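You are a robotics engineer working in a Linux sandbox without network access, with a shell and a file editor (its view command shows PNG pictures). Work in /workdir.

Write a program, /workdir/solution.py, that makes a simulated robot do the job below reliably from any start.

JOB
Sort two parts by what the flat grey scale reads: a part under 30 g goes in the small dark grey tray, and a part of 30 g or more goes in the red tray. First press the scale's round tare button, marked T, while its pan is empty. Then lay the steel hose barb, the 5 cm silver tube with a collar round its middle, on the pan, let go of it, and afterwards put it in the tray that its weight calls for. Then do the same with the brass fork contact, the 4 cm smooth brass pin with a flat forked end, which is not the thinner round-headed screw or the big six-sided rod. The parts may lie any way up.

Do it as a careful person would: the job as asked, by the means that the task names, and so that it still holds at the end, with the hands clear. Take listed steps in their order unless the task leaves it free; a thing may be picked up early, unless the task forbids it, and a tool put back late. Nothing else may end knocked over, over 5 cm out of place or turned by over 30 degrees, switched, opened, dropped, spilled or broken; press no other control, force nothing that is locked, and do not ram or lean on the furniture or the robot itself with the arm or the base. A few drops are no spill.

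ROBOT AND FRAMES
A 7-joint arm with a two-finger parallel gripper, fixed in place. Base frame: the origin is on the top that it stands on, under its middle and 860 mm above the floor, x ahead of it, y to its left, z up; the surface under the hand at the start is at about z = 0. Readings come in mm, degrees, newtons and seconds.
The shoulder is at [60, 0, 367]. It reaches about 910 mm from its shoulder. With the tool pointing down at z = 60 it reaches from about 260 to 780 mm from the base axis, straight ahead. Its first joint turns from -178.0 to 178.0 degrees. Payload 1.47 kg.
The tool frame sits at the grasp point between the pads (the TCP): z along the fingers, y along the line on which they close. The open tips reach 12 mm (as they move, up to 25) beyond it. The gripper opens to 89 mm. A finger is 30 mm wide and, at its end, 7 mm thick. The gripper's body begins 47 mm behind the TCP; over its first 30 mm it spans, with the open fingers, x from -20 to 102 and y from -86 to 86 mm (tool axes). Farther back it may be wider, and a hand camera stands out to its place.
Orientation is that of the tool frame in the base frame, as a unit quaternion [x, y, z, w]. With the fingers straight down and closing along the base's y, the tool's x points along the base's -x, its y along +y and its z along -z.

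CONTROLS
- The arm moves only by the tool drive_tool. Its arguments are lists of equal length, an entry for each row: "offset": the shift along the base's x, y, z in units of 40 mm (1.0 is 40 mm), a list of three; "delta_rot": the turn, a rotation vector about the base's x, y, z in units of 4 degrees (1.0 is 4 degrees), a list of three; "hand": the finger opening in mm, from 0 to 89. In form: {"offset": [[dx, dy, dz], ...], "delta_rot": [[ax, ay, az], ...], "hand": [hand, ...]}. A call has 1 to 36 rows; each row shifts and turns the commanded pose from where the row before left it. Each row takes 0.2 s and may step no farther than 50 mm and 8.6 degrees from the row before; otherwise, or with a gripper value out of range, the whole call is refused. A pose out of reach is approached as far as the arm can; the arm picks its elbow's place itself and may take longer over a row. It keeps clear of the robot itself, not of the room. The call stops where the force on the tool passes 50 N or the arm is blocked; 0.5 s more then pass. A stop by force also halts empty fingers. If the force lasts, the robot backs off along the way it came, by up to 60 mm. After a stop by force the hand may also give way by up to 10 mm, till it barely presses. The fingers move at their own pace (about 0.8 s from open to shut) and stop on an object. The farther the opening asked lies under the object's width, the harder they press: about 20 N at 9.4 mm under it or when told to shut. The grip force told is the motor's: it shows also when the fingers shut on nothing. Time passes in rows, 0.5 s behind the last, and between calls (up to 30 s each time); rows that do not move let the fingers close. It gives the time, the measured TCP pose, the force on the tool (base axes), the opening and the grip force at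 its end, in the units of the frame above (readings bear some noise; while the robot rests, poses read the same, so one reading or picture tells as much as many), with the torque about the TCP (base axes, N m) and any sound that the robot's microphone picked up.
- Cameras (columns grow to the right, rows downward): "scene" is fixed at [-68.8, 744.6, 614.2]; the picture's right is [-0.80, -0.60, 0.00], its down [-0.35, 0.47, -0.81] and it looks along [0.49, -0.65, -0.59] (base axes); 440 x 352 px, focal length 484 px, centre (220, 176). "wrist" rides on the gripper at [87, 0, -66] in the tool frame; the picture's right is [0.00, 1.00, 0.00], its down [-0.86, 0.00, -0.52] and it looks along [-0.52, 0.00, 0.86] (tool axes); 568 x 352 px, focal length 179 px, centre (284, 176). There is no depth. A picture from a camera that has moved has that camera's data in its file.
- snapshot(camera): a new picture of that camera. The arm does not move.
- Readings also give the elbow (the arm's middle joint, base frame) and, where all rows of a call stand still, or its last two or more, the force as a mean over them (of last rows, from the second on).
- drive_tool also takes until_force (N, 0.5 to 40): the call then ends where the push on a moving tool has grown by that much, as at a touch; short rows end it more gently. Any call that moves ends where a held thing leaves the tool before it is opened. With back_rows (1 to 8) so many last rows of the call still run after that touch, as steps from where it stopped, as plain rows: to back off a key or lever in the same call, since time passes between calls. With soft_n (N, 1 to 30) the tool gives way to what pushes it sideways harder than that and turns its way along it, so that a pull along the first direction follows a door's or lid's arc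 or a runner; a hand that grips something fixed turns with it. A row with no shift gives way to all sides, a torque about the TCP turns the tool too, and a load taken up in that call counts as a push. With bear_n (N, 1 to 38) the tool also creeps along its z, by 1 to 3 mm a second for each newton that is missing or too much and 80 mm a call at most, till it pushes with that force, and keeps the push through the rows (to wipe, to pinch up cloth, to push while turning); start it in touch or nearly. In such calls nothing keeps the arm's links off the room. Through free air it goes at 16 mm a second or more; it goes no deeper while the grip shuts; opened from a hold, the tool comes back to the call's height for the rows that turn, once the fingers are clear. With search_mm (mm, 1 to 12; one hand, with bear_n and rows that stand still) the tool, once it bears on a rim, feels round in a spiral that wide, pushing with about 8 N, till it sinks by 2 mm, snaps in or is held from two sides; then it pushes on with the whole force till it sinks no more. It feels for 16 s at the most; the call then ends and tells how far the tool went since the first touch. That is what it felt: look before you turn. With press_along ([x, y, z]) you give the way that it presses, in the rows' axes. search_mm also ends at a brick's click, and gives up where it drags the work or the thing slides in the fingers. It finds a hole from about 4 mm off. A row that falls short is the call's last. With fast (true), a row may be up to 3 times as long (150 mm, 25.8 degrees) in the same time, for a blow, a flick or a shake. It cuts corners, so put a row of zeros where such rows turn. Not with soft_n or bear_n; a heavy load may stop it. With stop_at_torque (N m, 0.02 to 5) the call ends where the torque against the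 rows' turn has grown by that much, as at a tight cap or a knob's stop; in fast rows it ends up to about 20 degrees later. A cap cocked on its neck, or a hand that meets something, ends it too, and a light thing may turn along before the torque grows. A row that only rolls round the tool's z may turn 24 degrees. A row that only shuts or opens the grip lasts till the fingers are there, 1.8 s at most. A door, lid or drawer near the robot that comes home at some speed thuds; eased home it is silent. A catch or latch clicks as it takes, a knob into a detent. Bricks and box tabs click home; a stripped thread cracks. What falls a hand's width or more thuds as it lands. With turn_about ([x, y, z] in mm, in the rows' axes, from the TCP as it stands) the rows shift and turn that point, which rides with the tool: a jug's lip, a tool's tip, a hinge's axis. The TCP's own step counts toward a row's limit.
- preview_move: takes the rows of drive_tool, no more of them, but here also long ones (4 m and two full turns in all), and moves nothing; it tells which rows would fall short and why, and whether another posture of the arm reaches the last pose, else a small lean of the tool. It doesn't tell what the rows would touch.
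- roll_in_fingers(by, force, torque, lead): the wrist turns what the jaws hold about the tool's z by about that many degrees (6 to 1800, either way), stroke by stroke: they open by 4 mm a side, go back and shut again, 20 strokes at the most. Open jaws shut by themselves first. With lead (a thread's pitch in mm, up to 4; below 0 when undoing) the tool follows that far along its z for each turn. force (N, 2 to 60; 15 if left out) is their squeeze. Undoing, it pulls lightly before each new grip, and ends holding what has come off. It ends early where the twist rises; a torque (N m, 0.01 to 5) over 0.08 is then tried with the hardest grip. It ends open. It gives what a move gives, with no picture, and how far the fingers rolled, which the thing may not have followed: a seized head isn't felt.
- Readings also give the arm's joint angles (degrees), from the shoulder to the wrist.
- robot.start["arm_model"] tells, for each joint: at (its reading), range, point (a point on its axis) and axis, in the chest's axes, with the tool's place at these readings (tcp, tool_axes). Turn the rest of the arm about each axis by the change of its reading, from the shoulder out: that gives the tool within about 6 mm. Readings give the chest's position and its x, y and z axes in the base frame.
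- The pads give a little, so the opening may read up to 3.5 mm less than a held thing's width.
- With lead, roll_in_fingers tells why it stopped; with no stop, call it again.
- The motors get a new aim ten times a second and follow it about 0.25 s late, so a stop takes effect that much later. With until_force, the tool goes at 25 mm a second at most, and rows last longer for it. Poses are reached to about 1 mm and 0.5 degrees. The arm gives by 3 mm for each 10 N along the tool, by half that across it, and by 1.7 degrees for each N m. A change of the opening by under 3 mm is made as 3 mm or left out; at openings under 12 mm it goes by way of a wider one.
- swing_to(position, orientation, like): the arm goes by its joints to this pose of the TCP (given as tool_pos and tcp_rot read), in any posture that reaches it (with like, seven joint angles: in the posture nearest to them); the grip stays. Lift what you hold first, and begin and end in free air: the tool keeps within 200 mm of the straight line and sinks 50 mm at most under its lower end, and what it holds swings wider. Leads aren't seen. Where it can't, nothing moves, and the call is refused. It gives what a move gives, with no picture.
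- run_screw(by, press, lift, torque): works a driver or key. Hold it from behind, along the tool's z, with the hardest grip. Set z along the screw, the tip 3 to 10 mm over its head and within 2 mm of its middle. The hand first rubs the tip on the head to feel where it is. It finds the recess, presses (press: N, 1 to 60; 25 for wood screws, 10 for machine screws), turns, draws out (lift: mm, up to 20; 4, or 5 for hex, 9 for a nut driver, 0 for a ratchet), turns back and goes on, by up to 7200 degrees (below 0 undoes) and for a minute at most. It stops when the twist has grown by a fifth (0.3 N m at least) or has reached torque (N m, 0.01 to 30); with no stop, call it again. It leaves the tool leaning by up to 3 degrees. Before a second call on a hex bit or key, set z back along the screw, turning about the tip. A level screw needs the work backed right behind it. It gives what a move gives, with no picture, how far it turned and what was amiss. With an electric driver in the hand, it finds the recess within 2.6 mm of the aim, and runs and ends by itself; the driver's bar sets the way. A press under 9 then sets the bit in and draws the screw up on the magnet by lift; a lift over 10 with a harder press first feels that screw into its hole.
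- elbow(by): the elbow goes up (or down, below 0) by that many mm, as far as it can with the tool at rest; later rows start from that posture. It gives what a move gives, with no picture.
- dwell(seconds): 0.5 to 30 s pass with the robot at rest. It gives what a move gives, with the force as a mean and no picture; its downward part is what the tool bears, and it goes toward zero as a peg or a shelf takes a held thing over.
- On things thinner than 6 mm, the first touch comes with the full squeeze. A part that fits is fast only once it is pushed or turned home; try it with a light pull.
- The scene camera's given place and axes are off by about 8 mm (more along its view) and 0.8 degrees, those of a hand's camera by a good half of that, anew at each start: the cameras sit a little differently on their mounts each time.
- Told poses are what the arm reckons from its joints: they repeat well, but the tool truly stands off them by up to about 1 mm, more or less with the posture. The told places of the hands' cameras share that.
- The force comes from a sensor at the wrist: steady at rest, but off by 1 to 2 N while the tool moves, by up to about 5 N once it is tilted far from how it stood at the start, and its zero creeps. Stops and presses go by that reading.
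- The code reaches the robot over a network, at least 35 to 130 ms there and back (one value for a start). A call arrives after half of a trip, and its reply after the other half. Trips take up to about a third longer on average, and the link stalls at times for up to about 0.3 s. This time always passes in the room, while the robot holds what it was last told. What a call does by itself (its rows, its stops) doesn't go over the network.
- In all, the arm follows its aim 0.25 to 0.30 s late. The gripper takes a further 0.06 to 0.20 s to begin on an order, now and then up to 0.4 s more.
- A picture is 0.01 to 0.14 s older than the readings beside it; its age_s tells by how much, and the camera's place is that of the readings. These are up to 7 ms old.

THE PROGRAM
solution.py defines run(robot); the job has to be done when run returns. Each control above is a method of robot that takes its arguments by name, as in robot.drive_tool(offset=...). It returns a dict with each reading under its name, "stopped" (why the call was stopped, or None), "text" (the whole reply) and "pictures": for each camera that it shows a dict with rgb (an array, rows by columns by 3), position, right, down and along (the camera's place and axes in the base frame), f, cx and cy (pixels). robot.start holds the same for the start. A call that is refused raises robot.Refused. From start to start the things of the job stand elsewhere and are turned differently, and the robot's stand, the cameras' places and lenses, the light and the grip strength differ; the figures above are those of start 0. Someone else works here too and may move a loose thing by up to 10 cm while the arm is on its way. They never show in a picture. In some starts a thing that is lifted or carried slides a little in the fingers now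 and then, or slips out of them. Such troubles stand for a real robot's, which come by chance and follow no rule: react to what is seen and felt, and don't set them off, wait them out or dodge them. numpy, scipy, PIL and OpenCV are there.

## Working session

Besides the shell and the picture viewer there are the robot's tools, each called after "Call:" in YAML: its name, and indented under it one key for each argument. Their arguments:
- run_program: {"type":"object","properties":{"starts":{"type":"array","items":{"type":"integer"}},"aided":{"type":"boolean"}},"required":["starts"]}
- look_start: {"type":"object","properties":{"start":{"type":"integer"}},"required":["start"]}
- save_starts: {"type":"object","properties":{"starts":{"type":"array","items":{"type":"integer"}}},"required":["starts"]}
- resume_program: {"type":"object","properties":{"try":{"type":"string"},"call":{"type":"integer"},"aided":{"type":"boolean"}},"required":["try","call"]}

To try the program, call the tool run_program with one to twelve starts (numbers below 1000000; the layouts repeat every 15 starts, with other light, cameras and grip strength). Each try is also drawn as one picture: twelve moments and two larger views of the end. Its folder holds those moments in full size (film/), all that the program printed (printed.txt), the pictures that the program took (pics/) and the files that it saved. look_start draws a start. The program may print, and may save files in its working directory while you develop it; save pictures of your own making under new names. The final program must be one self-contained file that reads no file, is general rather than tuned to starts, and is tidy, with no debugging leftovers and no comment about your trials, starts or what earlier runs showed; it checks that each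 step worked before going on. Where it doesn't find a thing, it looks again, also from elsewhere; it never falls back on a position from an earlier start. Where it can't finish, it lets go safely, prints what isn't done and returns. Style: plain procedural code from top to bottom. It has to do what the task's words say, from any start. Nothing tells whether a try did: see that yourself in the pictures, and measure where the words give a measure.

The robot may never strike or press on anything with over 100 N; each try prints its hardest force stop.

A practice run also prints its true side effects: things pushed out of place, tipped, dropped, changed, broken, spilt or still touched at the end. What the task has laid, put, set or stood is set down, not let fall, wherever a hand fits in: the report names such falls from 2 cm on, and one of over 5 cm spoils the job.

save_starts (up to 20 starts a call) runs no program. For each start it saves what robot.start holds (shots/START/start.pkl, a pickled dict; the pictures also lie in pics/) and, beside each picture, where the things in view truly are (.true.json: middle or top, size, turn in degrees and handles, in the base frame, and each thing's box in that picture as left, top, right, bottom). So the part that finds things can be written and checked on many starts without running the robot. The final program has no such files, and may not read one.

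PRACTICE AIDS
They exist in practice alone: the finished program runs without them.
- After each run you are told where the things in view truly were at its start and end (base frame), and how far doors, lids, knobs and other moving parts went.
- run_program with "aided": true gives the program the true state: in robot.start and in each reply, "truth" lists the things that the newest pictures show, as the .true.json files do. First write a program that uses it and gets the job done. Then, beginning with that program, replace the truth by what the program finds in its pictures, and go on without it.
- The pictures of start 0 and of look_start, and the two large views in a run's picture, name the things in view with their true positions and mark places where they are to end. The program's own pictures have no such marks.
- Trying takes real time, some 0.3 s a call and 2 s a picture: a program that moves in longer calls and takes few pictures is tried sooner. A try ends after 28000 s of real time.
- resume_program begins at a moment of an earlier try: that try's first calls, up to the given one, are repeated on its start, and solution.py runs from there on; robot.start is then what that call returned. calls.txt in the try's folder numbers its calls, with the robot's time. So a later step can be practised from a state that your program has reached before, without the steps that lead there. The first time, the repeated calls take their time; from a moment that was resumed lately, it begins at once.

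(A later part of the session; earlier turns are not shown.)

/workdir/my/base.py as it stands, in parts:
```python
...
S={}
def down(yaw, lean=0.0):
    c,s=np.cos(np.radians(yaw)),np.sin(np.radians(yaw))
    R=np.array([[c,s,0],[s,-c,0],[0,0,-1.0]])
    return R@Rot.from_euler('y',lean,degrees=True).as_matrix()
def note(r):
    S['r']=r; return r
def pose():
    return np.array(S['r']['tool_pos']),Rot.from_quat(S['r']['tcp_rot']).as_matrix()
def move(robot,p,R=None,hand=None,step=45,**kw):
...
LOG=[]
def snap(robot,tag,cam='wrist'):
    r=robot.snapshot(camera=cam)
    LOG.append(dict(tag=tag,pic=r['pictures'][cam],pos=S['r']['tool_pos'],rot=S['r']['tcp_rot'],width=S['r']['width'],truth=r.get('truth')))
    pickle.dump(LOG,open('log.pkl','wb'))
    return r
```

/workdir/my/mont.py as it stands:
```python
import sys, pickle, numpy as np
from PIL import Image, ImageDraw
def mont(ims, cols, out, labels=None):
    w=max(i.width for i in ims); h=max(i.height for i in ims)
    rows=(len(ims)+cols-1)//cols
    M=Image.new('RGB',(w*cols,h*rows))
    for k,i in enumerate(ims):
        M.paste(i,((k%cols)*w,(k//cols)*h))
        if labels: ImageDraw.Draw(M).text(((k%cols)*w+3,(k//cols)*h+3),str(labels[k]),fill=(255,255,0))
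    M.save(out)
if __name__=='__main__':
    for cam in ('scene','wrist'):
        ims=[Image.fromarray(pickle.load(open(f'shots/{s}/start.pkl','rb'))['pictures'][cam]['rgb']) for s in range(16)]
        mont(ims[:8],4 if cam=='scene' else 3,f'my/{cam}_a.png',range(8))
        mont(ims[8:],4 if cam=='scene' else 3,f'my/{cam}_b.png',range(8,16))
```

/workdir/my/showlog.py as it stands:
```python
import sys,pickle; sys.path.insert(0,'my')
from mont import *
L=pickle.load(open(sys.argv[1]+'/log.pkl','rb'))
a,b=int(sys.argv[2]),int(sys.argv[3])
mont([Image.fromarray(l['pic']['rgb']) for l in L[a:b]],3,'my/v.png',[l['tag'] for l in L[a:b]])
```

View /workdir/my/v1.png

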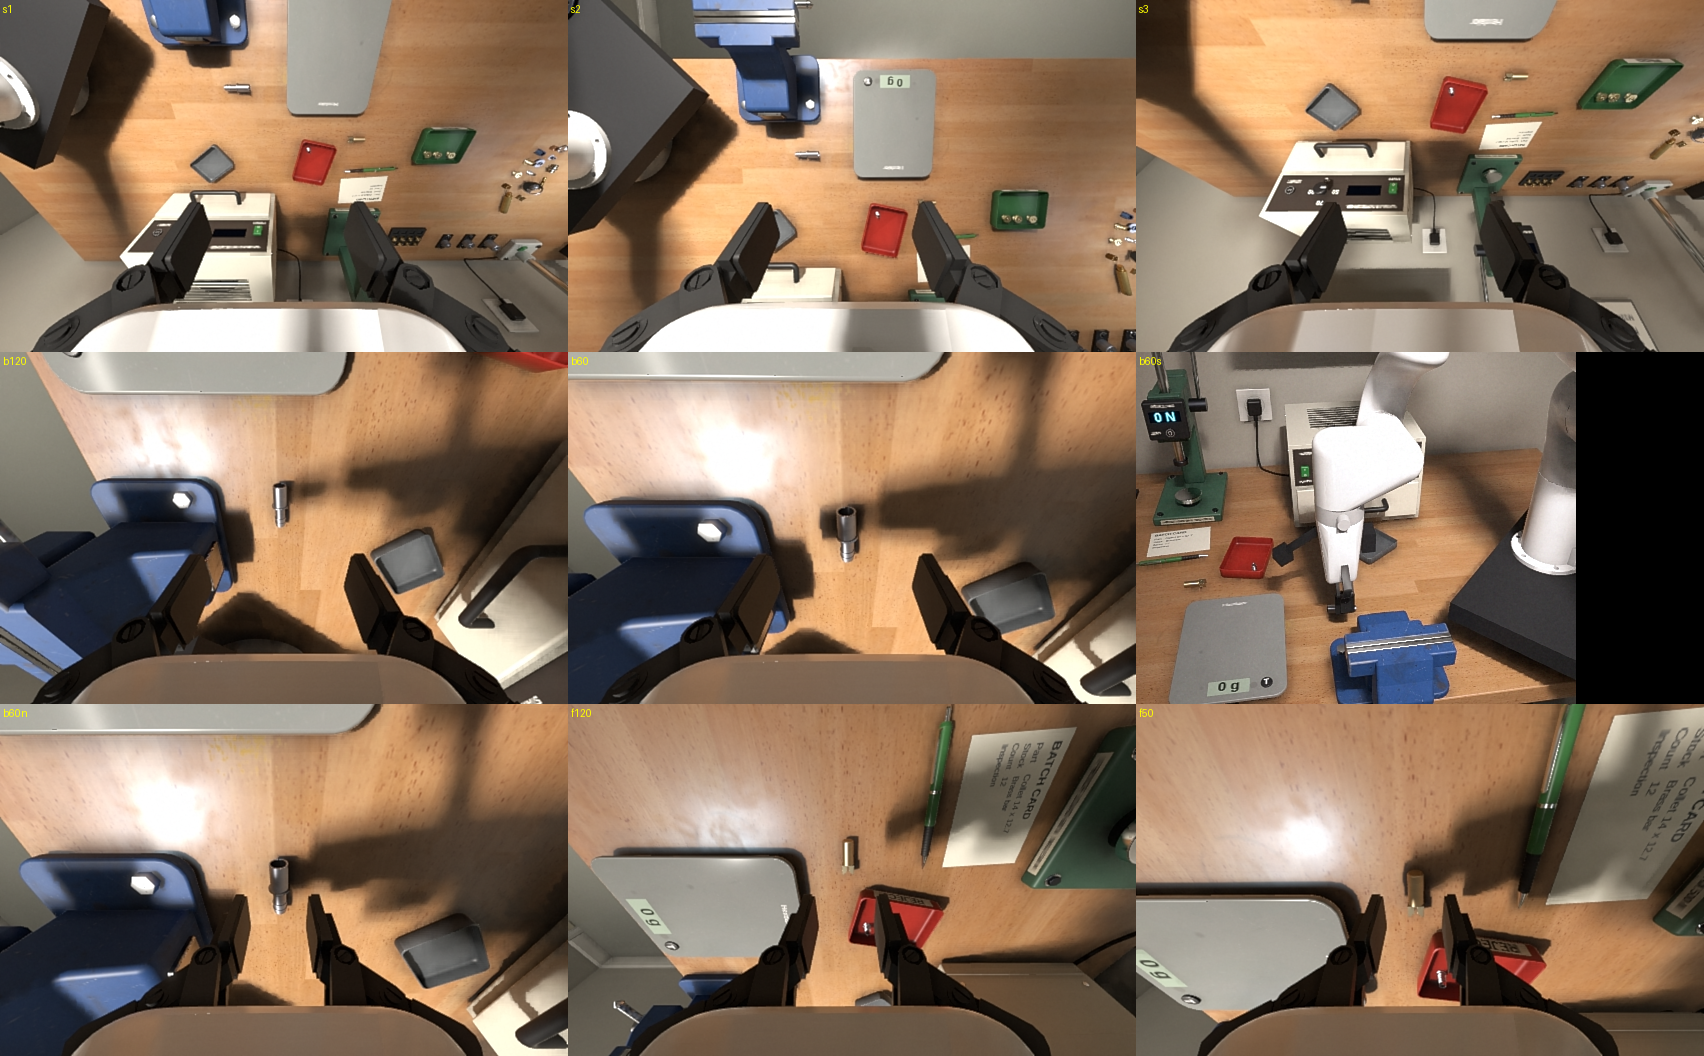

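View /workdir/my/v.png

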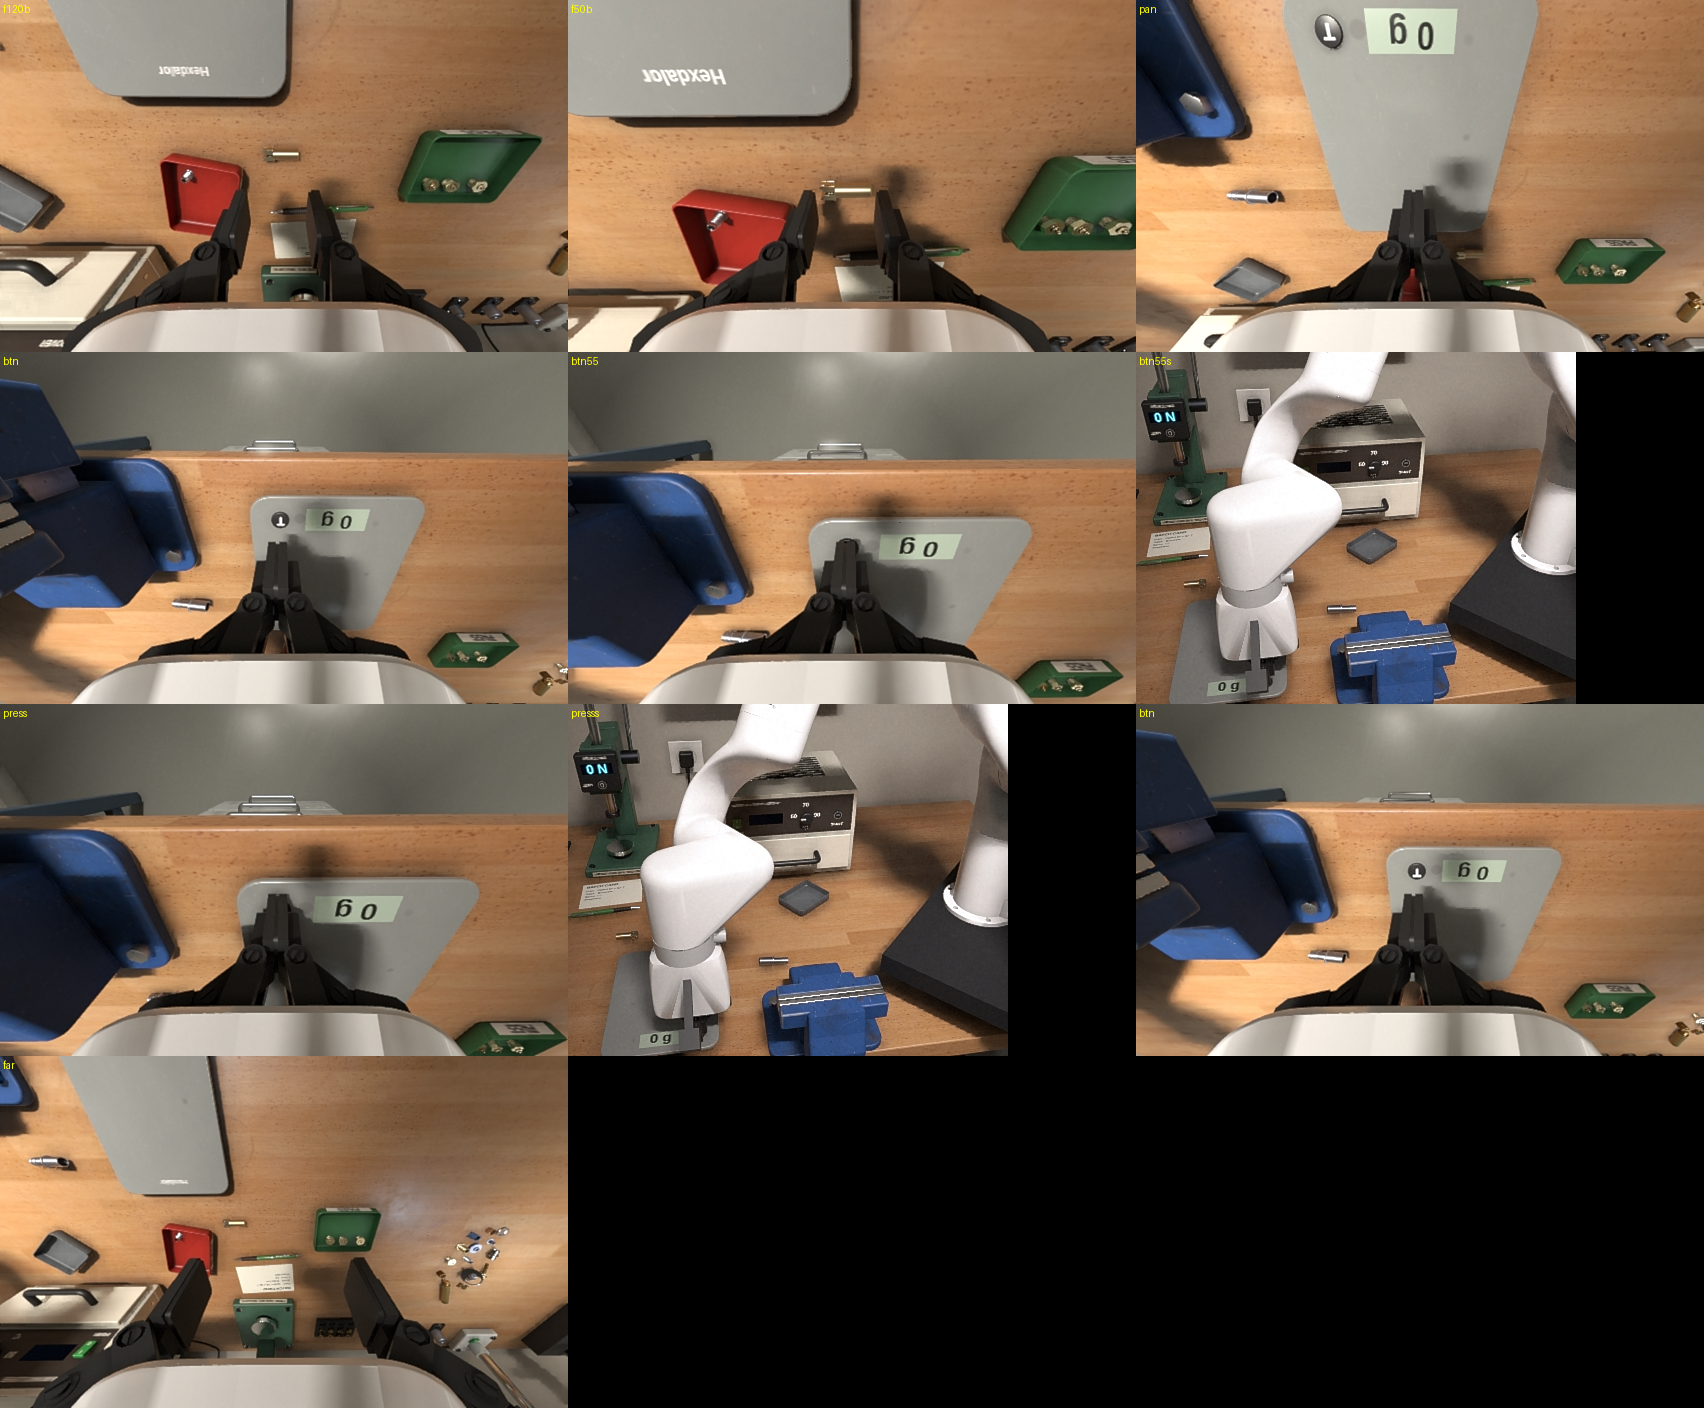

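Call:
run_program:
  starts: [2]
  aided: true

```text
start 2: the program ran to its end; ended at 85 s after 75 calls; force stops 0; side effects: none; picture: runs/003_start2/film.png
truly, at the start (base frame, mm): parts scale tare button middle [310.0, 446.0, 19.0], slid to -0.0 (shut 0.0, open 2.0); steel hose barb middle [322.0, 251.0, 9.0], turned -135.0 degrees; parts scale pan top [423.0, 412.0, 18.0], turned -135.0 degrees; count tray top [309.0, 91.0, 4.0], turned 133.0 degrees; brass fork contact middle [587.0, 361.0, 6.0], turned -135.0 degrees; reject tray top [501.0, 252.0, 4.0], turned -54.0 degrees; power switch of the dryer middle [532.0, 97.0, 150.0], turned to 9.0 degrees (shut 9.0, open -9.0); heat dial of the dryer middle [427.0, 1.0, 155.0], turned to -90.0 degrees (shut -90.0, open 90.0); start key of the dryer middle [386.0, -54.0, 152.0], slid to -0.0 (shut 0.0, open 2.0); drawer of the parts dryer middle [479.0, -6.0, 59.0], slid to 0.0 (shut 0.0, open 160.0); parts dryer middle [540.0, -66.0, 103.0], turned -135.0 degrees; red tray for rejects middle [501.0, 252.0, 11.0], turned -54.0 degrees; grey counting tray middle [309.0, 91.0, 9.0], turned 133.0 degrees; zero key of the tester middle [770.0, 228.0, 217.0], slid to -0.0 (shut 0.0, open 2.0); ram of the tester middle [810.0, 195.0, 238.0], slid to -0.0 (shut 0.0, open 76.0); lever of the compression tester middle [819.0, 110.0, 335.0], turned to -0.0 degrees (shut 0.0, open 110.0)
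truly, at the end (base frame, mm): parts scale tare button middle [310.0, 446.0, 19.0], slid to -0.0 (shut 0.0, open 2.0); steel hose barb middle [402.0, 297.0, 9.0], turned -149.0 degrees; parts scale pan top [423.0, 412.0, 18.0], turned -135.0 degrees; count tray top [312.0, 94.0, 4.0], turned 133.0 degrees; brass fork contact middle [501.0, 253.0, 10.0], turned -51.0 degrees; reject tray top [501.0, 252.0, 4.0], turned -54.0 degrees; red tray for rejects middle [501.0, 252.0, 11.0], turned -54.0 degrees; threaded nickel sleeve middle [534.0, 240.0, 12.0], turned -34.0 degrees; power switch of the dryer middle [532.0, 97.0, 150.0], turned to 9.0 degrees (shut 9.0, open -9.0); parts scale middle [410.0, 424.0, 9.0], turned -135.0 degrees; pen middle [684.0, 342.0, 5.0], turned -131.0 degrees; heat dial of the dryer middle [427.0, 1.0, 155.0], turned to -90.0 degrees (shut -90.0, open 90.0); drawer of the parts dryer middle [479.0, -6.0, 59.0], slid to 0.0 (shut 0.0, open 160.0); batch card middle [730.0, 289.0, 0.0], turned -131.0 degrees; grey counting tray middle [312.0, 94.0, 9.0], turned 133.0 degrees; parts dryer middle [540.0, -66.0, 103.0], turned -135.0 degrees
truly, parts that move: parts scale tare button slides from 0 (shut) to 2 (open) mm: -0 at the start, -0 to 1.4 on the way, -0 at the end; power switch of the dryer turns from 9 (shut) to -9 (open) degrees: 9 at the start, 9 to 9 on the way, 9 at the end; heat dial of the dryer turns from -90 (shut) to 90 (open) degrees: -90 at the start, -90 to -90 on the way, -90 at the end; start key of the dryer slides from 0 (shut) to 2 (open) mm: -0 at the start, -0 to -0 on the way, -0 at the end; drawer of the parts dryer slides from 0 (shut) to 160 (open) mm: 0 at the start, 0 to 0 on the way, 0 at the end; zero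 key of the tester slides from 0 (shut) to 2 (open) mm: -0 at the start, -0 to -0 on the way, -0 at the end; ram of the tester slides from 0 (shut) to 76 (open) mm: -0 at the start, -0 to -0 on the way, -0 at the end; lever of the compression tester turns from 0 (shut) to 110 (open) degrees: -0 at the start, -0 to -0 on the way, -0 at the end
6 stopped in row 6: the force on the tool changed by as much as was asked; the commanded pose now lies on the row's line, as far along as the tool got [20.0, 47.7, 29.9, 106.2, -38.6, 36.5, -61.2] []
grip 32 31.4 0.0 [0.2, -0.3, 0.2] [423.4, 411.1, 44.7] 69.0
{'name': 'brass fork contact', 'centre': [424.0, 411.0, 24.0], 'size': [12.0, 13.0, 40.0], 'yaw': -44.0, 'tilt': 90, 'foot_top_z': [18.0, 30.0]}
move [423. 412. 100.] -> [422.6, 413.3, 99.8] t 70.9 F [0.0, 0.0, 0.2] w 31.4 0.0 None [16.9, 41.2, 34.6, 107.6, -34.0, 41.8, -64.1] []
{'name': 'brass fork contact', 'centre': [424.0, 411.0, 24.0], 'size': [12.0, 13.0, 40.0], 'yaw': -44.0, 'tilt': 90, 'foot_top_z': [18.0, 30.0]}
{'name': 'brass fork contact', 'centre': [424.0, 411.0, 24.0], 'size': [12.0, 13.0, 40.0], 'yaw': -44.0, 'tilt': 90, 'foot_top_z': [18.0, 30.0]}
move [424. 411.  44.] -> [423.7, 410.6, 44.3] t 75.1 F [0.2, -0.5, 0.3] w 39.6 0.0 None [19.9, 47.8, 29.9, 106.1, -38.3, 36.6, -61.7] []
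grip 0 13.3 27.9 [0.2, 0.1, 0.3] [424.0, 410.7, 44.3] 76.3
move [424. 411.  80.] -> [423.9, 410.3, 79.4] t 77.2 F [0.0, -0.8, -0.7] w 13.3 28.1 None [17.8, 43.5, 32.8, 107.4, -35.5, 39.8, -63.5] []
{'name': 'brass fork contact', 'centre': [424.0, 411.0, 24.0], 'size': [12.0, 13.0, 40.0], 'yaw': -44.0, 'tilt': 90, 'foot_top_z': [18.0, 30.0]}
move [501. 252.  80.] -> [501.7, 252.0, 81.1] t 78.7 F [0.1, -0.1, 0.1] w 13.3 27.5 None [-1.1, 36.6, 30.6, 117.8, -32.9, 34.0, -73.5] []
{'name': 'brass fork contact', 'centre': [502.0, 252.0, 61.0], 'size': [12.0, 13.0, 40.0], 'yaw': -159.0, 'tilt': 90, 'foot_top_z': [55.0, 67.0]}
move [501. 252.  35.] -> [500.6, 252.3, 34.8] t 80.3 F [0.1, 0.0, -0.1] w 13.3 27.8 None [2.5, 42.9, 25.9, 115.9, -37.2, 29.4, -70.4] []
move [501. 252.  26.] -> [501.1, 252.8, 30.4] t 82.2 F [0.3, -0.1, 0.4] w 13.3 27.7 stopped in row 6: the force on the tool changed by as much as was asked; the commanded pose now lies on the row's line, as far along as the tool got [2.8, 43.6, 25.5, 115.4, -37.6, 29.1, -70.2] []
grip 26 25.5 0.2 [0.2, -0.2, -0.2] [501.1, 252.8, 30.3] 83.4
{'name': 'brass fork contact', 'centre': [501.0, 253.0, 10.0], 'size': [12.0, 13.0, 40.0], 'yaw': -51.0, 'tilt': 90, 'foot_top_z': [4.0, 16.0]}
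move [501. 252. 140.] -> [500.0, 250.8, 139.8] t 84.7 F [0.2, -0.4, 0.0] w 25.5 0.1 None [-5.6, 28.8, 36.4, 119.1, -26.3, 40.0, -77.9] []
{'name': 'brass fork contact', 'centre': [501.0, 253.0, 10.0], 'size': [12.0, 13.0, 40.0], 'yaw': -51.0, 'tilt': 90, 'foot_top_z': [4.0, 16.0]}
```

```bash
cd /workdir; sed -e 's/\[[-0-9., ]*\] \[\]$//' -e "s/'size.*'yaw'/yaw/" -e 's/the force on the tool changed.*got//' runs/003_start2/printed.txt | cut -c1-170 | sed -n 7,44p; python3 my/showlog.py runs/003_start2 6 18
```

```text
move [310. 446.  35.] -> [309.6, 445.9, 43.4] t 18.5 F [0.0, -0.5, 2.1] w 0.0 21.6 stopped in row 15:  
True
move [310. 446. 100.] -> [310.0, 445.5, 99.2] t 19.5 F [0.0, -0.2, 0.3] w 0.0 22.7 None 
move [322. 251. 140.] -> [321.5, 251.0, 139.6] t 22.6 F [0.0, 0.1, 0.1] w 40.0 0.1 None 
move [322. 251.  65.] -> [322.6, 251.8, 65.1] t 23.7 F [0.2, 0.2, 0.2] w 40.0 0.0 None 
{'name': 'steel hose barb', 'centre': [365.0, 289.0, 9.0], yaw: -25.0, 'tilt': 97, 'foot_top_z': [-4.0, 22.0]}
move [365. 289.  26.] -> [365.2, 288.6, 25.6] t 25.8 F [0.0, -0.2, 0.3] w 40.0 0.1 None 
grip 0 0.0 22.4 [0.0, -0.1, 0.4] [365.2, 288.5, 25.6] 27.1
move [365. 289.  70.] -> [364.1, 288.8, 70.4] t 28.1 F [0.0, -0.2, 0.1] w 0.0 22.7 None 
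{'name': 'steel hose barb', 'centre': [402.0, 297.0, 9.0], yaw: -149.0, 'tilt': 97, 'foot_top_z': [-7.0, 24.0]}
move [423. 412.  70.] -> [423.8, 412.9, 70.0] t 31.2 F [0.0, -0.1, 0.3] w 0.0 22.6 None 
{'name': 'steel hose barb', 'centre': [402.0, 297.0, 9.0], yaw: -149.0, 'tilt': 97, 'foot_top_z': [-7.0, 24.0]}
move [423. 412.  49.] -> [423.8, 411.8, 49.8] t 32.1 F [0.1, 0.0, 0.4] w 0.0 22.7 None 
move [423. 412.  40.] -> [422.0, 412.0, 42.1] t 34.6 F [0.5, -0.2, 0.4] w 0.0 22.9 stopped in row 10:  
grip 32 31.8 0.0 [0.1, 0.5, 1.6] [422.2, 411.9, 42.6] 35.8
{'name': 'steel hose barb', 'centre': [402.0, 297.0, 9.0], yaw: -149.0, 'tilt': 97, 'foot_top_z': [-7.0, 24.0]}
move [423. 412. 100.] -> [423.7, 412.2, 99.3] t 37.1 F [0.2, -0.5, 0.1] w 31.8 0.1 None 
{'name': 'steel hose barb', 'centre': [402.0, 297.0, 9.0], yaw: -149.0, 'tilt': 97, 'foot_top_z': [-7.0, 24.0]}
{'name': 'steel hose barb', 'centre': [402.0, 297.0, 9.0], yaw: -149.0, 'tilt': 97, 'foot_top_z': [-7.0, 24.0]}
move [402. 297.  44.] -> [401.8, 297.1, 44.7] t 42.3 F [0.1, -0.4, 0.5] w 40.0 0.0 None 
grip 0 0.0 23.0 [0.4, -0.3, 0.3] [401.7, 297.1, 44.4] 43.7
move [402. 297.  80.] -> [401.2, 296.5, 80.1] t 44.6 F [-0.1, -0.1, 0.0] w 0.0 22.6 None 
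{'name': 'steel hose barb', 'centre': [402.0, 297.0, 9.0], yaw: -149.0, 'tilt': 97, 'foot_top_z': [-7.0, 24.0]}
move [309.  91.  80.] -> [308.9, 90.8, 80.1] t 46.4 F [0.5, -0.8, 0.3] w 0.0 22.8 None 
{'name': 'steel hose barb', 'centre': [402.0, 297.0, 9.0], yaw: -149.0, 'tilt': 97, 'foot_top_z': [-7.0, 24.0]}
move [309.  91.  35.] -> [309.7, 92.1, 35.3] t 47.9 F [-0.1, -0.3, 0.3] w 0.0 22.2 None 
move [309.  91.  26.] -> [308.8, 91.5, 28.3] t 50.5 F [0.1, 0.0, 0.7] w 0.0 22.4 stopped in row 10:  
grip 26 25.9 0.0 [0.7, -0.5, 2.5] [309.2, 91.5, 29.0] 51.7
{'name': 'steel hose barb', 'centre': [402.0, 297.0, 9.0], yaw: -149.0, 'tilt': 97, 'foot_top_z': [-7.0, 24.0]}
move [309.  91. 140.] -> [307.9, 90.5, 138.8] t 53.3 F [0.4, -0.5, -0.4] w 25.9 0.0 None 
{'name': 'steel hose barb', 'centre': [402.0, 297.0, 9.0], yaw: -149.0, 'tilt': 97, 'foot_top_z': [-7.0, 24.0]}
move [587. 361. 140.] -> [587.8, 361.0, 140.2] t 56.2 F [0.0, 0.2, 0.3] w 40.0 0.0 None 
move [587. 361.  65.] -> [586.4, 361.3, 64.6] t 57.5 F [0.0, -0.1, 0.4] w 40.0 0.1 None 
{'name': 'brass fork contact', 'centre': [587.0, 361.0, 6.0], yaw: -135.0, 'tilt': 90, 'foot_top_z': [0.0, 12.0]}
move [587. 361.  26.] -> [587.8, 361.1, 26.8] t 59.2 F [0.4, -0.3, -0.2] w 40.0 0.1 None 
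grip 0 13.3 28.3 [0.5, -0.2, -0.1] [587.9, 361.0, 26.7] 60.7
move [587. 361.  70.] -> [587.4, 361.1, 70.4] t 61.8 F [0.3, -0.5, 0.2] w 13.3 28.1 None 
{'name': 'brass fork contact', 'centre': [587.0, 361.0, 50.0], yaw: 65.0, 'tilt': 90, 'foot_top_z': [43.0, 56.0]}
```

View /workdir/my/v.png

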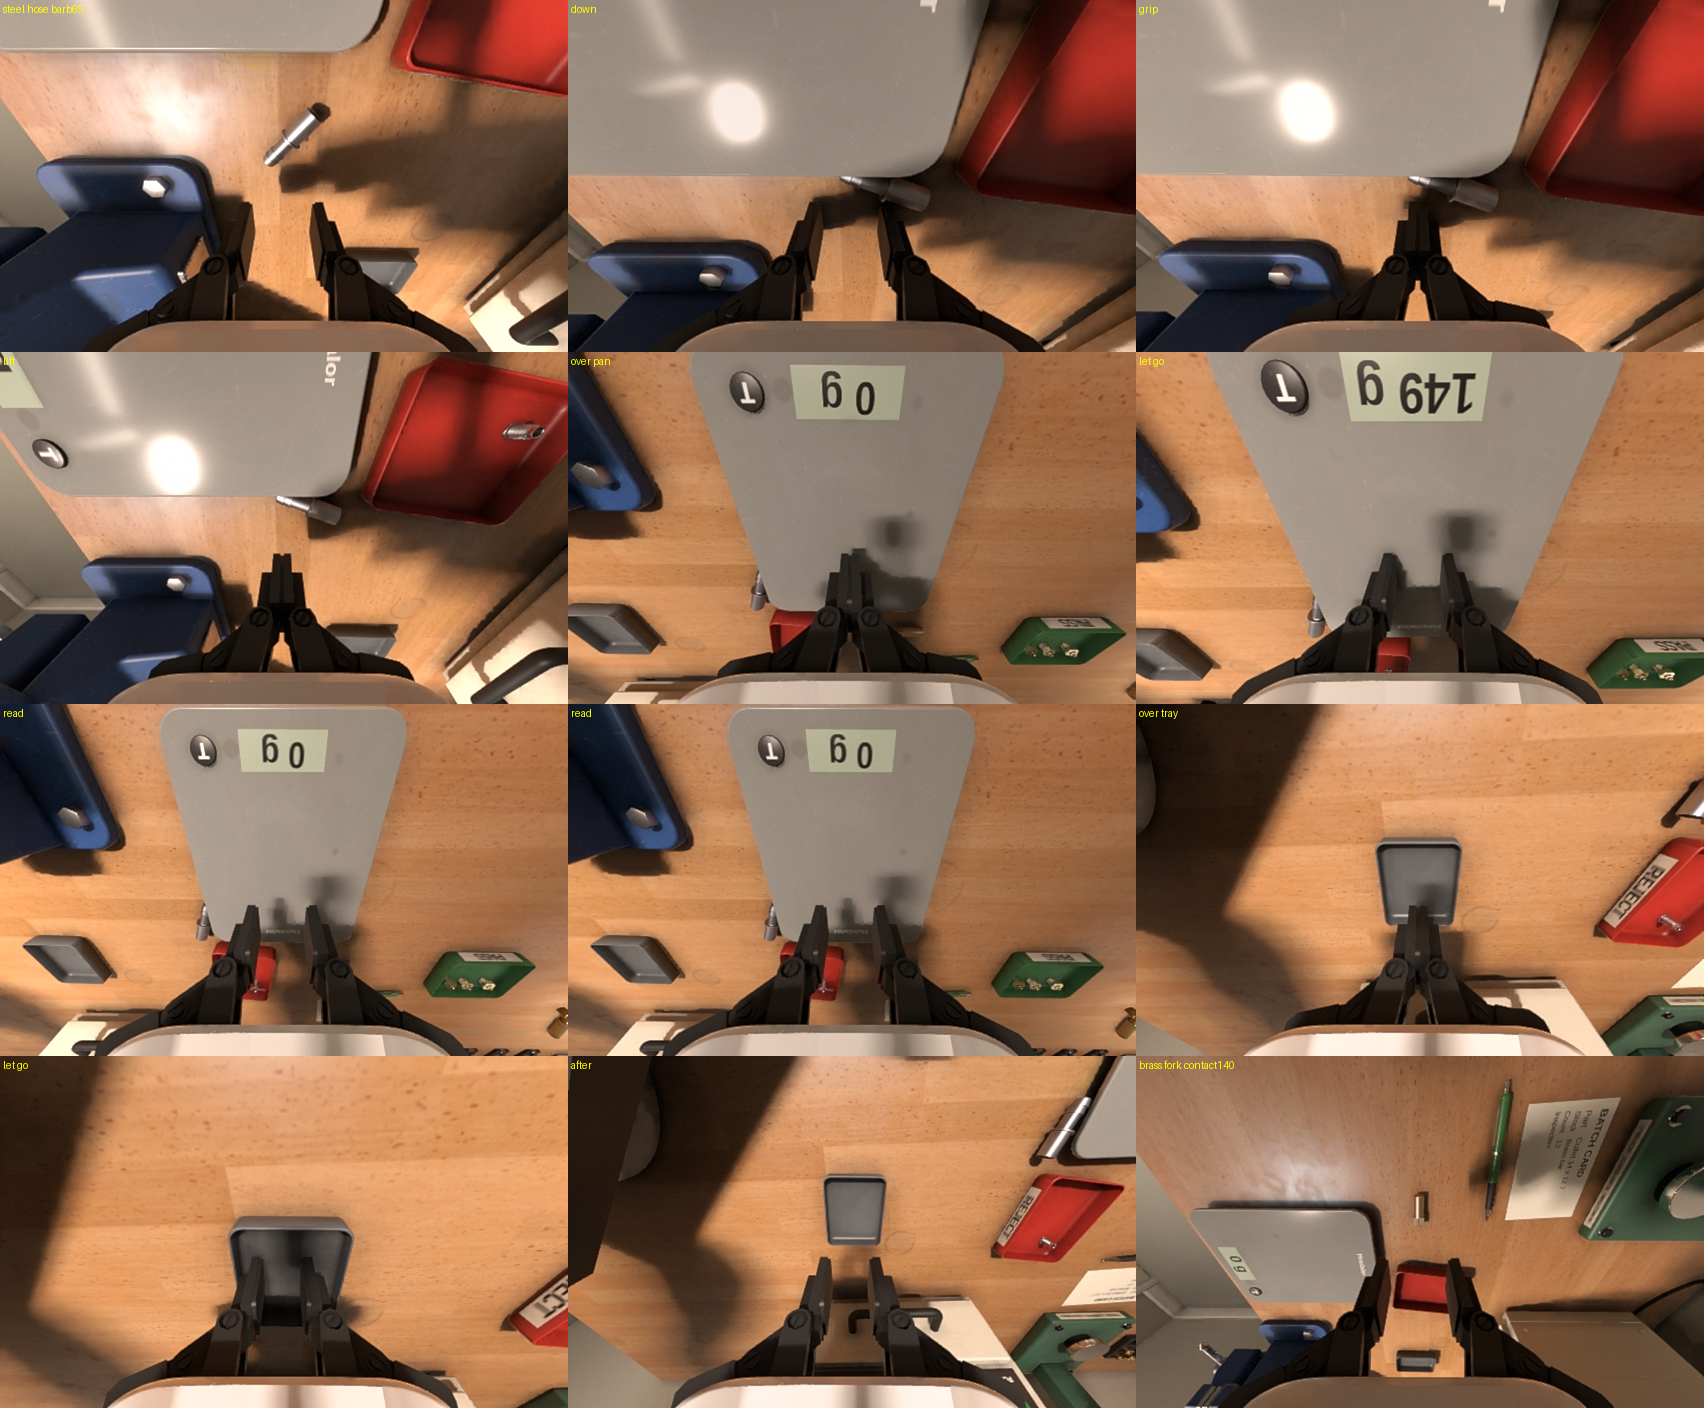

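```bash
cd /workdir; python3 - <<'E'
import sys,pickle; sys.path.insert(0,'my')
from mont import *
L=pickle.load(open('runs/003_start2/log.pkl','rb'))
ims=[];lab=[]
for l in L[17:]:
    ims.append(Image.fromarray(l['pic']['rgb'][0:300,184:384]).resize((340,510),Image.BICUBIC)); lab.append(l['tag'])
ims.pop(7);lab.pop(7)
mont(ims[1:11],5,'my/v.png',lab[1:11])
E
```

```text
(no output)
```

View /workdir/my/v.png

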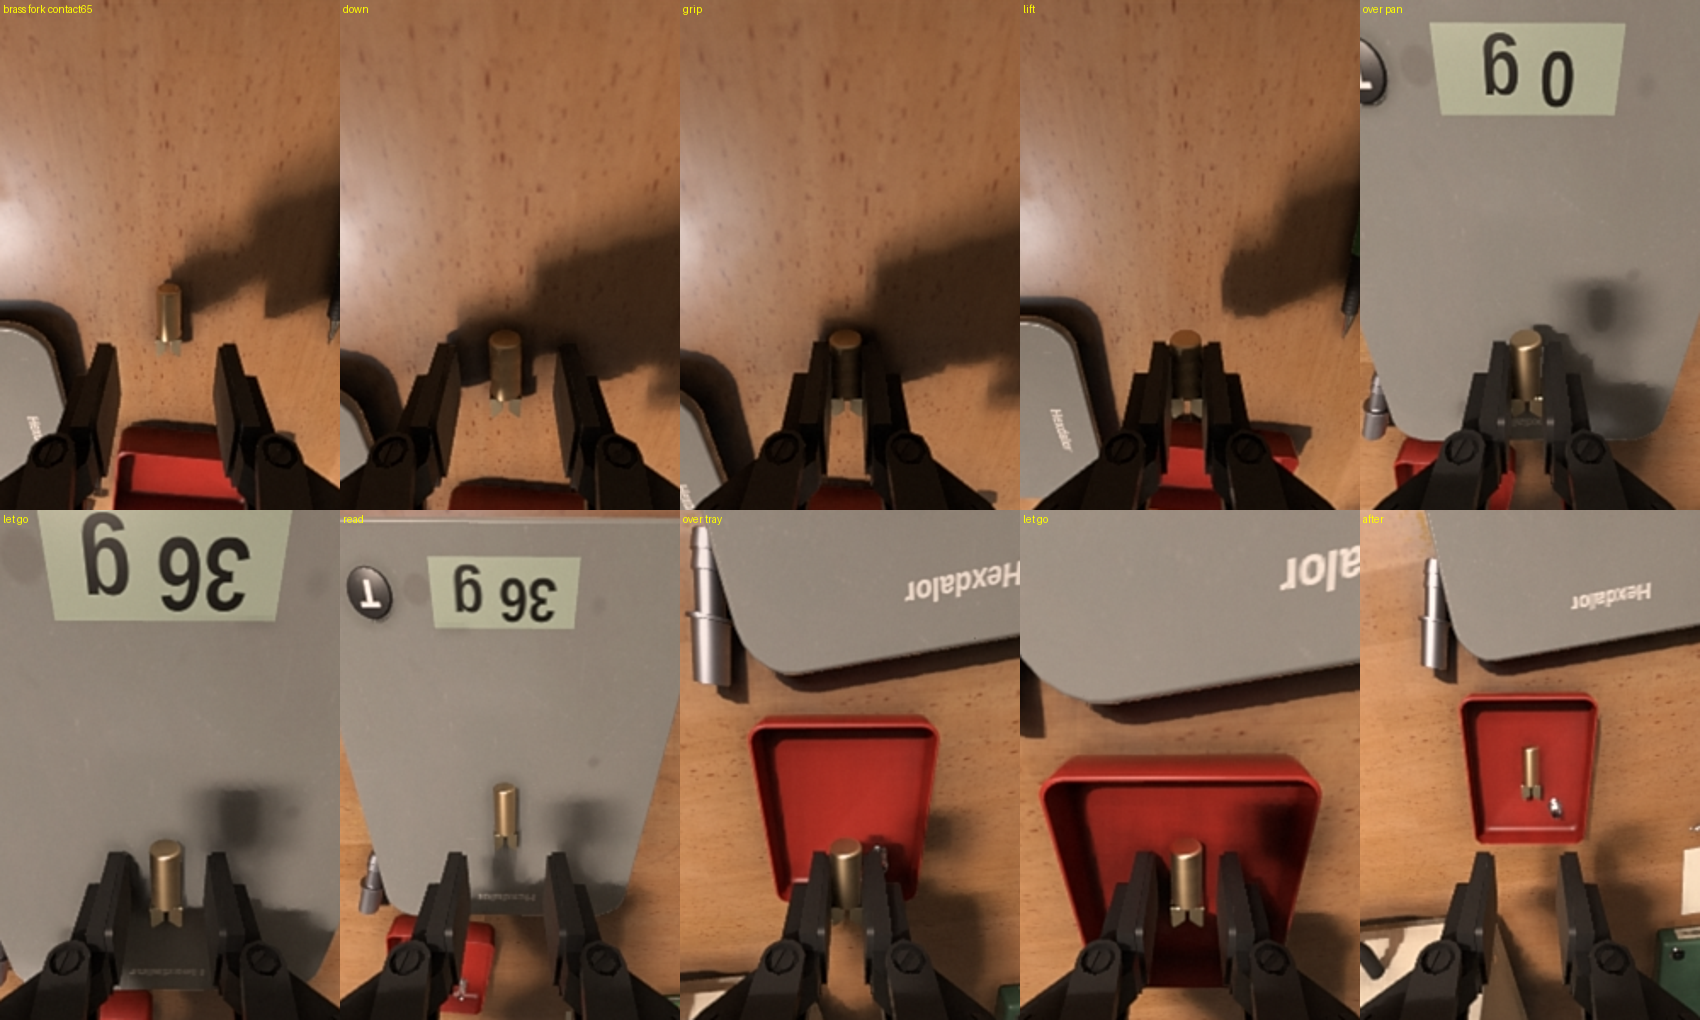

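```bash
cd /workdir; cat > my/lay.py <<'E'
import json,pickle,numpy as np,cv2
def truth(s):
    T={}
    for c in('scene','wrist'):
        for t in json.load(open(f'/workdir/shots/{s}/pics/000_{c}.true.json'))['things']: T[t['name']]=t
    return T
if __name__=='__main__':
  for s in range(20):
    T=truth(s); b=np.array(T['parts scale tare button']['centre'][:2])-[310,446]
    o=[]
    for n in('grey counting tray','red tray for rejects'):
        if n in T:
            p=np.array(T[n]['centre'][:2])-b; o.append((n[:3],int((p[0]+p[1])*.707),int((p[1]-p[0])*.707),T[n]['yaw']))
    c=pickle.load(open(f'shots/{s}/start.pkl','rb'))['pictures']['scene']
    X,Y=np.meshgrid(np.arange(-800,800,10.),np.arange(-800,800,10.)); P=np.stack([X,Y,0*X],-1)-c['position']
    z=P@c['along']; u=c['cx']+c['f']*(P@c['right'])/z; v=c['cy']+c['f']*(P@c['down'])/z
    ok=(z>0)&(u>0)&(u<439)&(v>0)&(v<351)&(np.hypot(X,Y)>300)&(np.hypot(X,Y)<750)
    im=cv2.remap(c['rgb'],u.astype('f4'),v.astype('f4'),1); h=cv2.cvtColor(im,cv2.COLOR_RGB2HSV)
    w=ok&(h[...,0]>6)&(h[...,0]<20)&(h[...,1]>80)&(h[...,2]>40)
    print(s,b,o,'wood',int(X[w].mean()),int(Y[w].mean()),w.sum())
E
python3 my/lay.py
cat my/base.py > solution.py; cat >> solution.py <<'E'
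import cv2
T={}
def upd(r):
    for t in r.get('truth') or []: T[t['name']]=t
def sn(robot,tag,cam='wrist'):
    upd(snap(robot,tag,cam))
def cam_over(robot,xy,z,yaw,lean,tag,hand=None):
    R=down(yaw,lean); p=np.array([xy[0],xy[1],z])-R@[87,0,-66]
    move(robot,p,R,hand=hand); move(robot,p,R); sn(robot,tag)
def run(robot):
    note(robot.start); S['hand']=0; upd(robot.start)
    LOG.clear()
    for c in('scene','wrist'): LOG.append(dict(tag='start'+c,pic=robot.start['pictures'][c],pos=robot.start['tool_pos'],rot=robot.start['tcp_rot'],width=robot.start['width'],truth=robot.start['truth']))
    p,R=pose()
    move(robot,[p[0],p[1],330])
    az=35.
    e=np.array([np.cos(np.radians(az)),np.sin(np.radians(az))]); t=np.array([-e[1],e[0]]); c=500*e
    for (a,b,yaw) in ((-60,0,125),(40,130,70),(90,-40,10),(-40,-110,-40),(-20,110,-90)):
        cam_over(robot,c+a*e+b*t,410,az+yaw,28,'survey')
    cam_over(robot,c,410,az+60,28,'survey')
    pan=np.array(T['parts scale pan']['top'])
    cam_over(robot,pan[:2]+[-50,50],230,135,10,'scale',hand=0)
    cam_over(robot,pan[:2]+[-70,70],180,135,0,'scale')
    for name in ('steel hose barb','brass fork contact'):
        for yaw,z,d in ((135,200,25),(80,200,25),(30,170,25)):
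            b=np.array(T[name]['centre']); u=np.array([np.cos(np.radians(yaw)),np.sin(np.radians(yaw))])
            cam_over(robot,b[:2]+d*u,z,yaw,0,name,hand=40)
        b=np.array(T[name]['centre'])
        move(robot,[b[0],b[1],80],down(45)); move(robot,[b[0],b[1],80],down(45)); sn(robot,name+' hover')
        move(robot,[b[0],b[1],150])
    p,R=pose(); move(robot,[p[0],p[1],280])
    for name in ('reject tray','count tray'):
        if name not in T: continue
        b=np.array(T[name]['top'])
        cam_over(robot,b[:2]+[-20,20],330,135,15,name,hand=14)
        move(robot,[b[0]-10,b[1]+10,235],down(135)); move(robot,[b[0]-10,b[1]+10,235],down(135)); sn(robot,name+' hover')
        move(robot,[b[0],b[1],280])
E
```

```text
0 [0. 0.] [('gre', 318, -224, -98.0), ('red', 572, -220, 123.0)] wood 424 29 2574
1 [0. 0.] [('gre', 346, -159, -37.0), ('red', 550, -351, -38.0)] wood 407 -7 2814
2 [0. 0.] [('gre', 282, -154, 133.0), ('red', 532, -176, -54.0)] wood 485 107 2271
3 [36. 36.] [('gre', 530, -291, 135.0), ('red', 391, -164, -24.0)] wood 432 46 2287
4 [0. 0.] [('gre', 330, -211, -172.0), ('red', 574, -304, -116.0)] wood 416 49 1698
5 [0. 0.] [('gre', 398, -217, -159.0), ('red', 567, -278, -103.0)] wood 425 44 2700
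6 [-35. -35.] [('gre', 353, -155, -22.0)] wood 357 -13 2343
7 [-35. -35.] [] wood 356 43 1068
8 [36. 36.] [] wood 330 -10 2905
9 [-35. -35.] [('red', 546, -242, 33.0)] wood 395 -41 3133
10 [-35. -35.] [('gre', 411, -130, -21.0), ('red', 561, -274, 104.0)] wood 389 -9 1988
11 [0. 0.] [('gre', 482, -179, -45.0)] wood 388 51 756
12 [-35. -35.] [('gre', 284, -185, -150.0), ('red', 576, -176, -129.0)] wood 398 -59 3103
13 [0. 0.] [('gre', 378, -173, -89.0), ('red', 518, -193, 119.0)] wood 115 79 1699
14 [ 0. 71.] [('gre', 396, -217, 56.0)] wood 384 -26 3613
15 [0. 0.] [('gre', 318, -224, -98.0), ('red', 572, -220, 123.0)] wood 476 190 618
16 [0. 0.] [('gre', 346, -159, -37.0), ('red', 550, -351, -38.0)] wood 342 62 1312
17 [0. 0.] [('gre', 282, -154, 133.0), ('red', 532, -176, -54.0)] wood 269 58 1272
18 [36. 36.] [] wood 410 -12 2970
19 [0. 0.] [('gre', 330, -211, -172.0), ('red', 574, -304, -116.0)] wood 405 -19 2947
```

Call:
run_program:
  starts: [1]
  aided: true

```text
start 1: the program ran to its end; ended at 67 s after 66 calls; force stops 0; side effects: none; picture: runs/004_start1/film.png
truly, at the start (base frame, mm): parts scale tare button middle [310.0, 446.0, 19.0], slid to -0.0 (shut 0.0, open 2.0); steel hose barb middle [322.0, 251.0, 9.0], turned -135.0 degrees; parts scale pan top [423.0, 412.0, 18.0], turned -135.0 degrees; count tray top [358.0, 132.0, 4.0], turned -37.0 degrees; brass fork contact middle [587.0, 361.0, 6.0], turned -135.0 degrees; reject tray top [638.0, 141.0, 4.0], turned -38.0 degrees; heat dial of the dryer middle [427.0, 1.0, 155.0], turned to -90.0 degrees (shut -90.0, open 90.0); parts dryer middle [540.0, -66.0, 103.0], turned -135.0 degrees; power switch of the dryer middle [532.0, 97.0, 150.0], turned to 9.0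 degrees (shut 9.0, open -9.0); start key of the dryer middle [386.0, -54.0, 152.0], slid to -0.0 (shut 0.0, open 2.0); drawer of the parts dryer middle [479.0, -6.0, 59.0], slid to 0.0 (shut 0.0, open 160.0); red tray for rejects middle [638.0, 141.0, 11.0], turned -38.0 degrees; grey counting tray middle [358.0, 132.0, 9.0], turned -37.0 degrees; parts dryer plug middle [840.0, -62.0, 170.0], turned -135.0 degrees; parts dryer cord middle [794.0, -55.0, 39.0]; lever of the compression tester middle [819.0, 110.0, 335.0], turned to -0.0 degrees (shut 0.0, open 110.0)
truly, at the end (base frame, mm): parts scale tare button middle [310.0, 446.0, 19.0], slid to -0.0 (shut 0.0, open 2.0); steel hose barb middle [322.0, 251.0, 9.0], turned -135.0 degrees; parts scale pan top [423.0, 412.0, 18.0], turned -135.0 degrees; count tray top [358.0, 132.0, 4.0], turned -37.0 degrees; brass fork contact middle [587.0, 361.0, 6.0], turned -135.0 degrees; reject tray top [638.0, 141.0, 4.0], turned -38.0 degrees; heat dial of the dryer middle [427.0, 1.0, 155.0], turned to -90.0 degrees (shut -90.0, open 90.0); power switch of the dryer middle [532.0, 97.0, 150.0], turned to 9.0 degrees (shut 9.0, open -9.0); start key of the dryer middle [386.0, -54.0, 152.0], slid to -0.0 (shut 0.0, open 2.0); grey counting tray middle [358.0, 132.0, 9.0], turned -37.0 degrees; drawer of the parts dryer middle [479.0, -6.0, 59.0], slid to 0.0 (shut 0.0, open 160.0); parts dryer middle [540.0, -66.0, 103.0], turned -135.0 degrees; vice jaw middle [148.0, 347.0, 70.0], slid to 0.0 (shut 0.0, open 80.0); red tray for rejects middle [638.0, 141.0, 11.0], turned -38.0 degrees; parts scale middle [410.0, 424.0, 9.0], turned -135.0 degrees; zero key of the tester middle [770.0, 228.0, 217.0], slid to -0.0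 (shut 0.0, open 2.0)
truly, parts that move: parts scale tare button slides from 0 (shut) to 2 (open) mm: -0 at the start, -0 to -0 on the way, -0 at the end; heat dial of the dryer turns from -90 (shut) to 90 (open) degrees: -90 at the start, -90 to -90 on the way, -90 at the end; power switch of the dryer turns from 9 (shut) to -9 (open) degrees: 9 at the start, 9 to 9 on the way, 9 at the end; start key of the dryer slides from 0 (shut) to 2 (open) mm: -0 at the start, -0 to -0 on the way, -0 at the end; drawer of the parts dryer slides from 0 (shut) to 160 (open) mm: 0 at the start, 0 to 0 on the way, 0 at the end; lever of the compression tester turns from 0 (shut) to 110 (open) degrees: -0 at the start, -0 to -0 on the way, -0 at the end; zero key of the tester slides from 0 (shut) to 2 (open) mm: -0 at the start, -0 to -0 on the way, -0 at the end; ram of the tester slides from 0 (shut) to 76 (open) mm: -0 at the start, -0 to -0 on the way, -0 at the end
6.9, 64.2, -18.5] []
move [533.3 330.  104. ] -> [532.7, 330.3, 103.8] t 48.2 F [0.2, 0.5, -0.1] w 40.0 0.0 None [170.5, -56.6, -125.0, 98.4, -55.2, 56.4, 37.1] []
move [533.3 330.  104. ] -> [533.9, 328.8, 103.8] t 49.0 F [0.1, 0.1, 0.0] w 40.0 0.0 None [170.3, -56.6, -125.0, 98.3, -55.3, 56.4, 36.9] []
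move [587. 361.  80.] -> [587.6, 361.7, 81.1] t 50.2 F [0.5, 0.0, -0.1] w 40.0 0.2 None [175.4, -74.1, -116.7, 77.6, -67.0, 68.5, 20.0] []
move [587. 361.  80.] -> [586.3, 360.8, 79.7] t 51.0 F [-0.2, 0.2, -0.1] w 40.0 0.1 None [175.4, -73.9, -117.0, 78.2, -67.4, 68.4, 20.2] []
move [587. 361. 150.] -> [587.2, 360.5, 149.1] t 52.4 F [-0.1, 0.1, -0.3] w 40.0 0.0 None [173.8, -68.3, -112.5, 78.5, -63.5, 74.1, 19.0] []
move [587.2 360.5 280. ] -> [586.8, 360.8, 280.8] t 53.6 F [0.1, 0.1, 0.0] w 40.0 0.0 None [174.8, -59.4, -105.8, 71.1, -56.3, 86.7, 15.3] []
move [665.3 113.7 243.7] -> [650.8, 152.3, 244.8] t 56.6 F [-0.1, 0.1, -0.1] w 14.0 0.1 stopped in row 12: the arm was blocked (forearm on something outside); the commanded pose is now the measured one [147.3, -72.3, -93.8, 73.8, -58.6, 91.5, -85.0] []
move [665.3 113.7 243.7] -> [647.4, 152.6, 245.0] t 57.7 F [0.3, 0.1, -0.1] w 14.0 0.0 stopped in row 2: the arm was blocked (forearm on something outside); the commanded pose is now the measured one [147.6, -72.6, -93.4, 73.3, -58.4, 92.7, -89.7] []
move [628. 151. 235.] -> [628.7, 150.3, 234.5] t 59.0 F [0.3, 0.2, -0.1] w 14.0 0.1 None [141.7, -67.6, -94.1, 90.3, -67.4, 86.1, -84.6] []
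move [628. 151. 235.] -> [627.7, 151.6, 235.4] t 59.9 F [0.2, 0.3, 0.0] w 14.0 0.1 None [141.9, -67.3, -94.1, 90.4, -67.5, 86.2, -84.3] []
move [638. 141. 280.] -> [638.2, 140.1, 280.0] t 61.0 F [0.0, -0.1, 0.2] w 14.0 0.0 None [142.7, -64.5, -92.1, 84.9, -64.6, 90.4, -87.7] []
move [385.3 104.7 243.7] -> [385.0, 105.4, 243.9] t 62.9 F [-0.3, 0.0, 0.2] w 14.0 0.1 None [99.5, -75.4, -74.1, 139.0, -54.6, 84.7, -75.3] []
move [385.3 104.7 243.7] -> [385.5, 104.7, 243.7] t 63.7 F [-0.3, 0.3, -0.2] w 14.0 0.1 None [99.9, -75.4, -74.6, 138.2, -54.0, 85.2, -75.7] []
move [348. 142. 235.] -> [348.0, 141.9, 234.7] t 64.9 F [0.0, 0.1, -0.1] w 14.0 0.0 None [103.6, -66.5, -68.8, 148.5, -59.9, 80.8, -61.1] []
move [348. 142. 235.] -> [347.8, 141.7, 235.1] t 65.7 F [0.3, 0.4, -0.1] w 14.0 0.0 None [103.2, -66.7, -68.5, 148.9, -60.3, 80.6, -61.2] []
move [358. 132. 280.] -> [358.1, 132.5, 280.7] t 66.9 F [0.1, 0.3, 0.1] w 14.0 0.2 None [102.5, -67.5, -62.0, 144.0, -55.0, 86.8, -64.0] []
```

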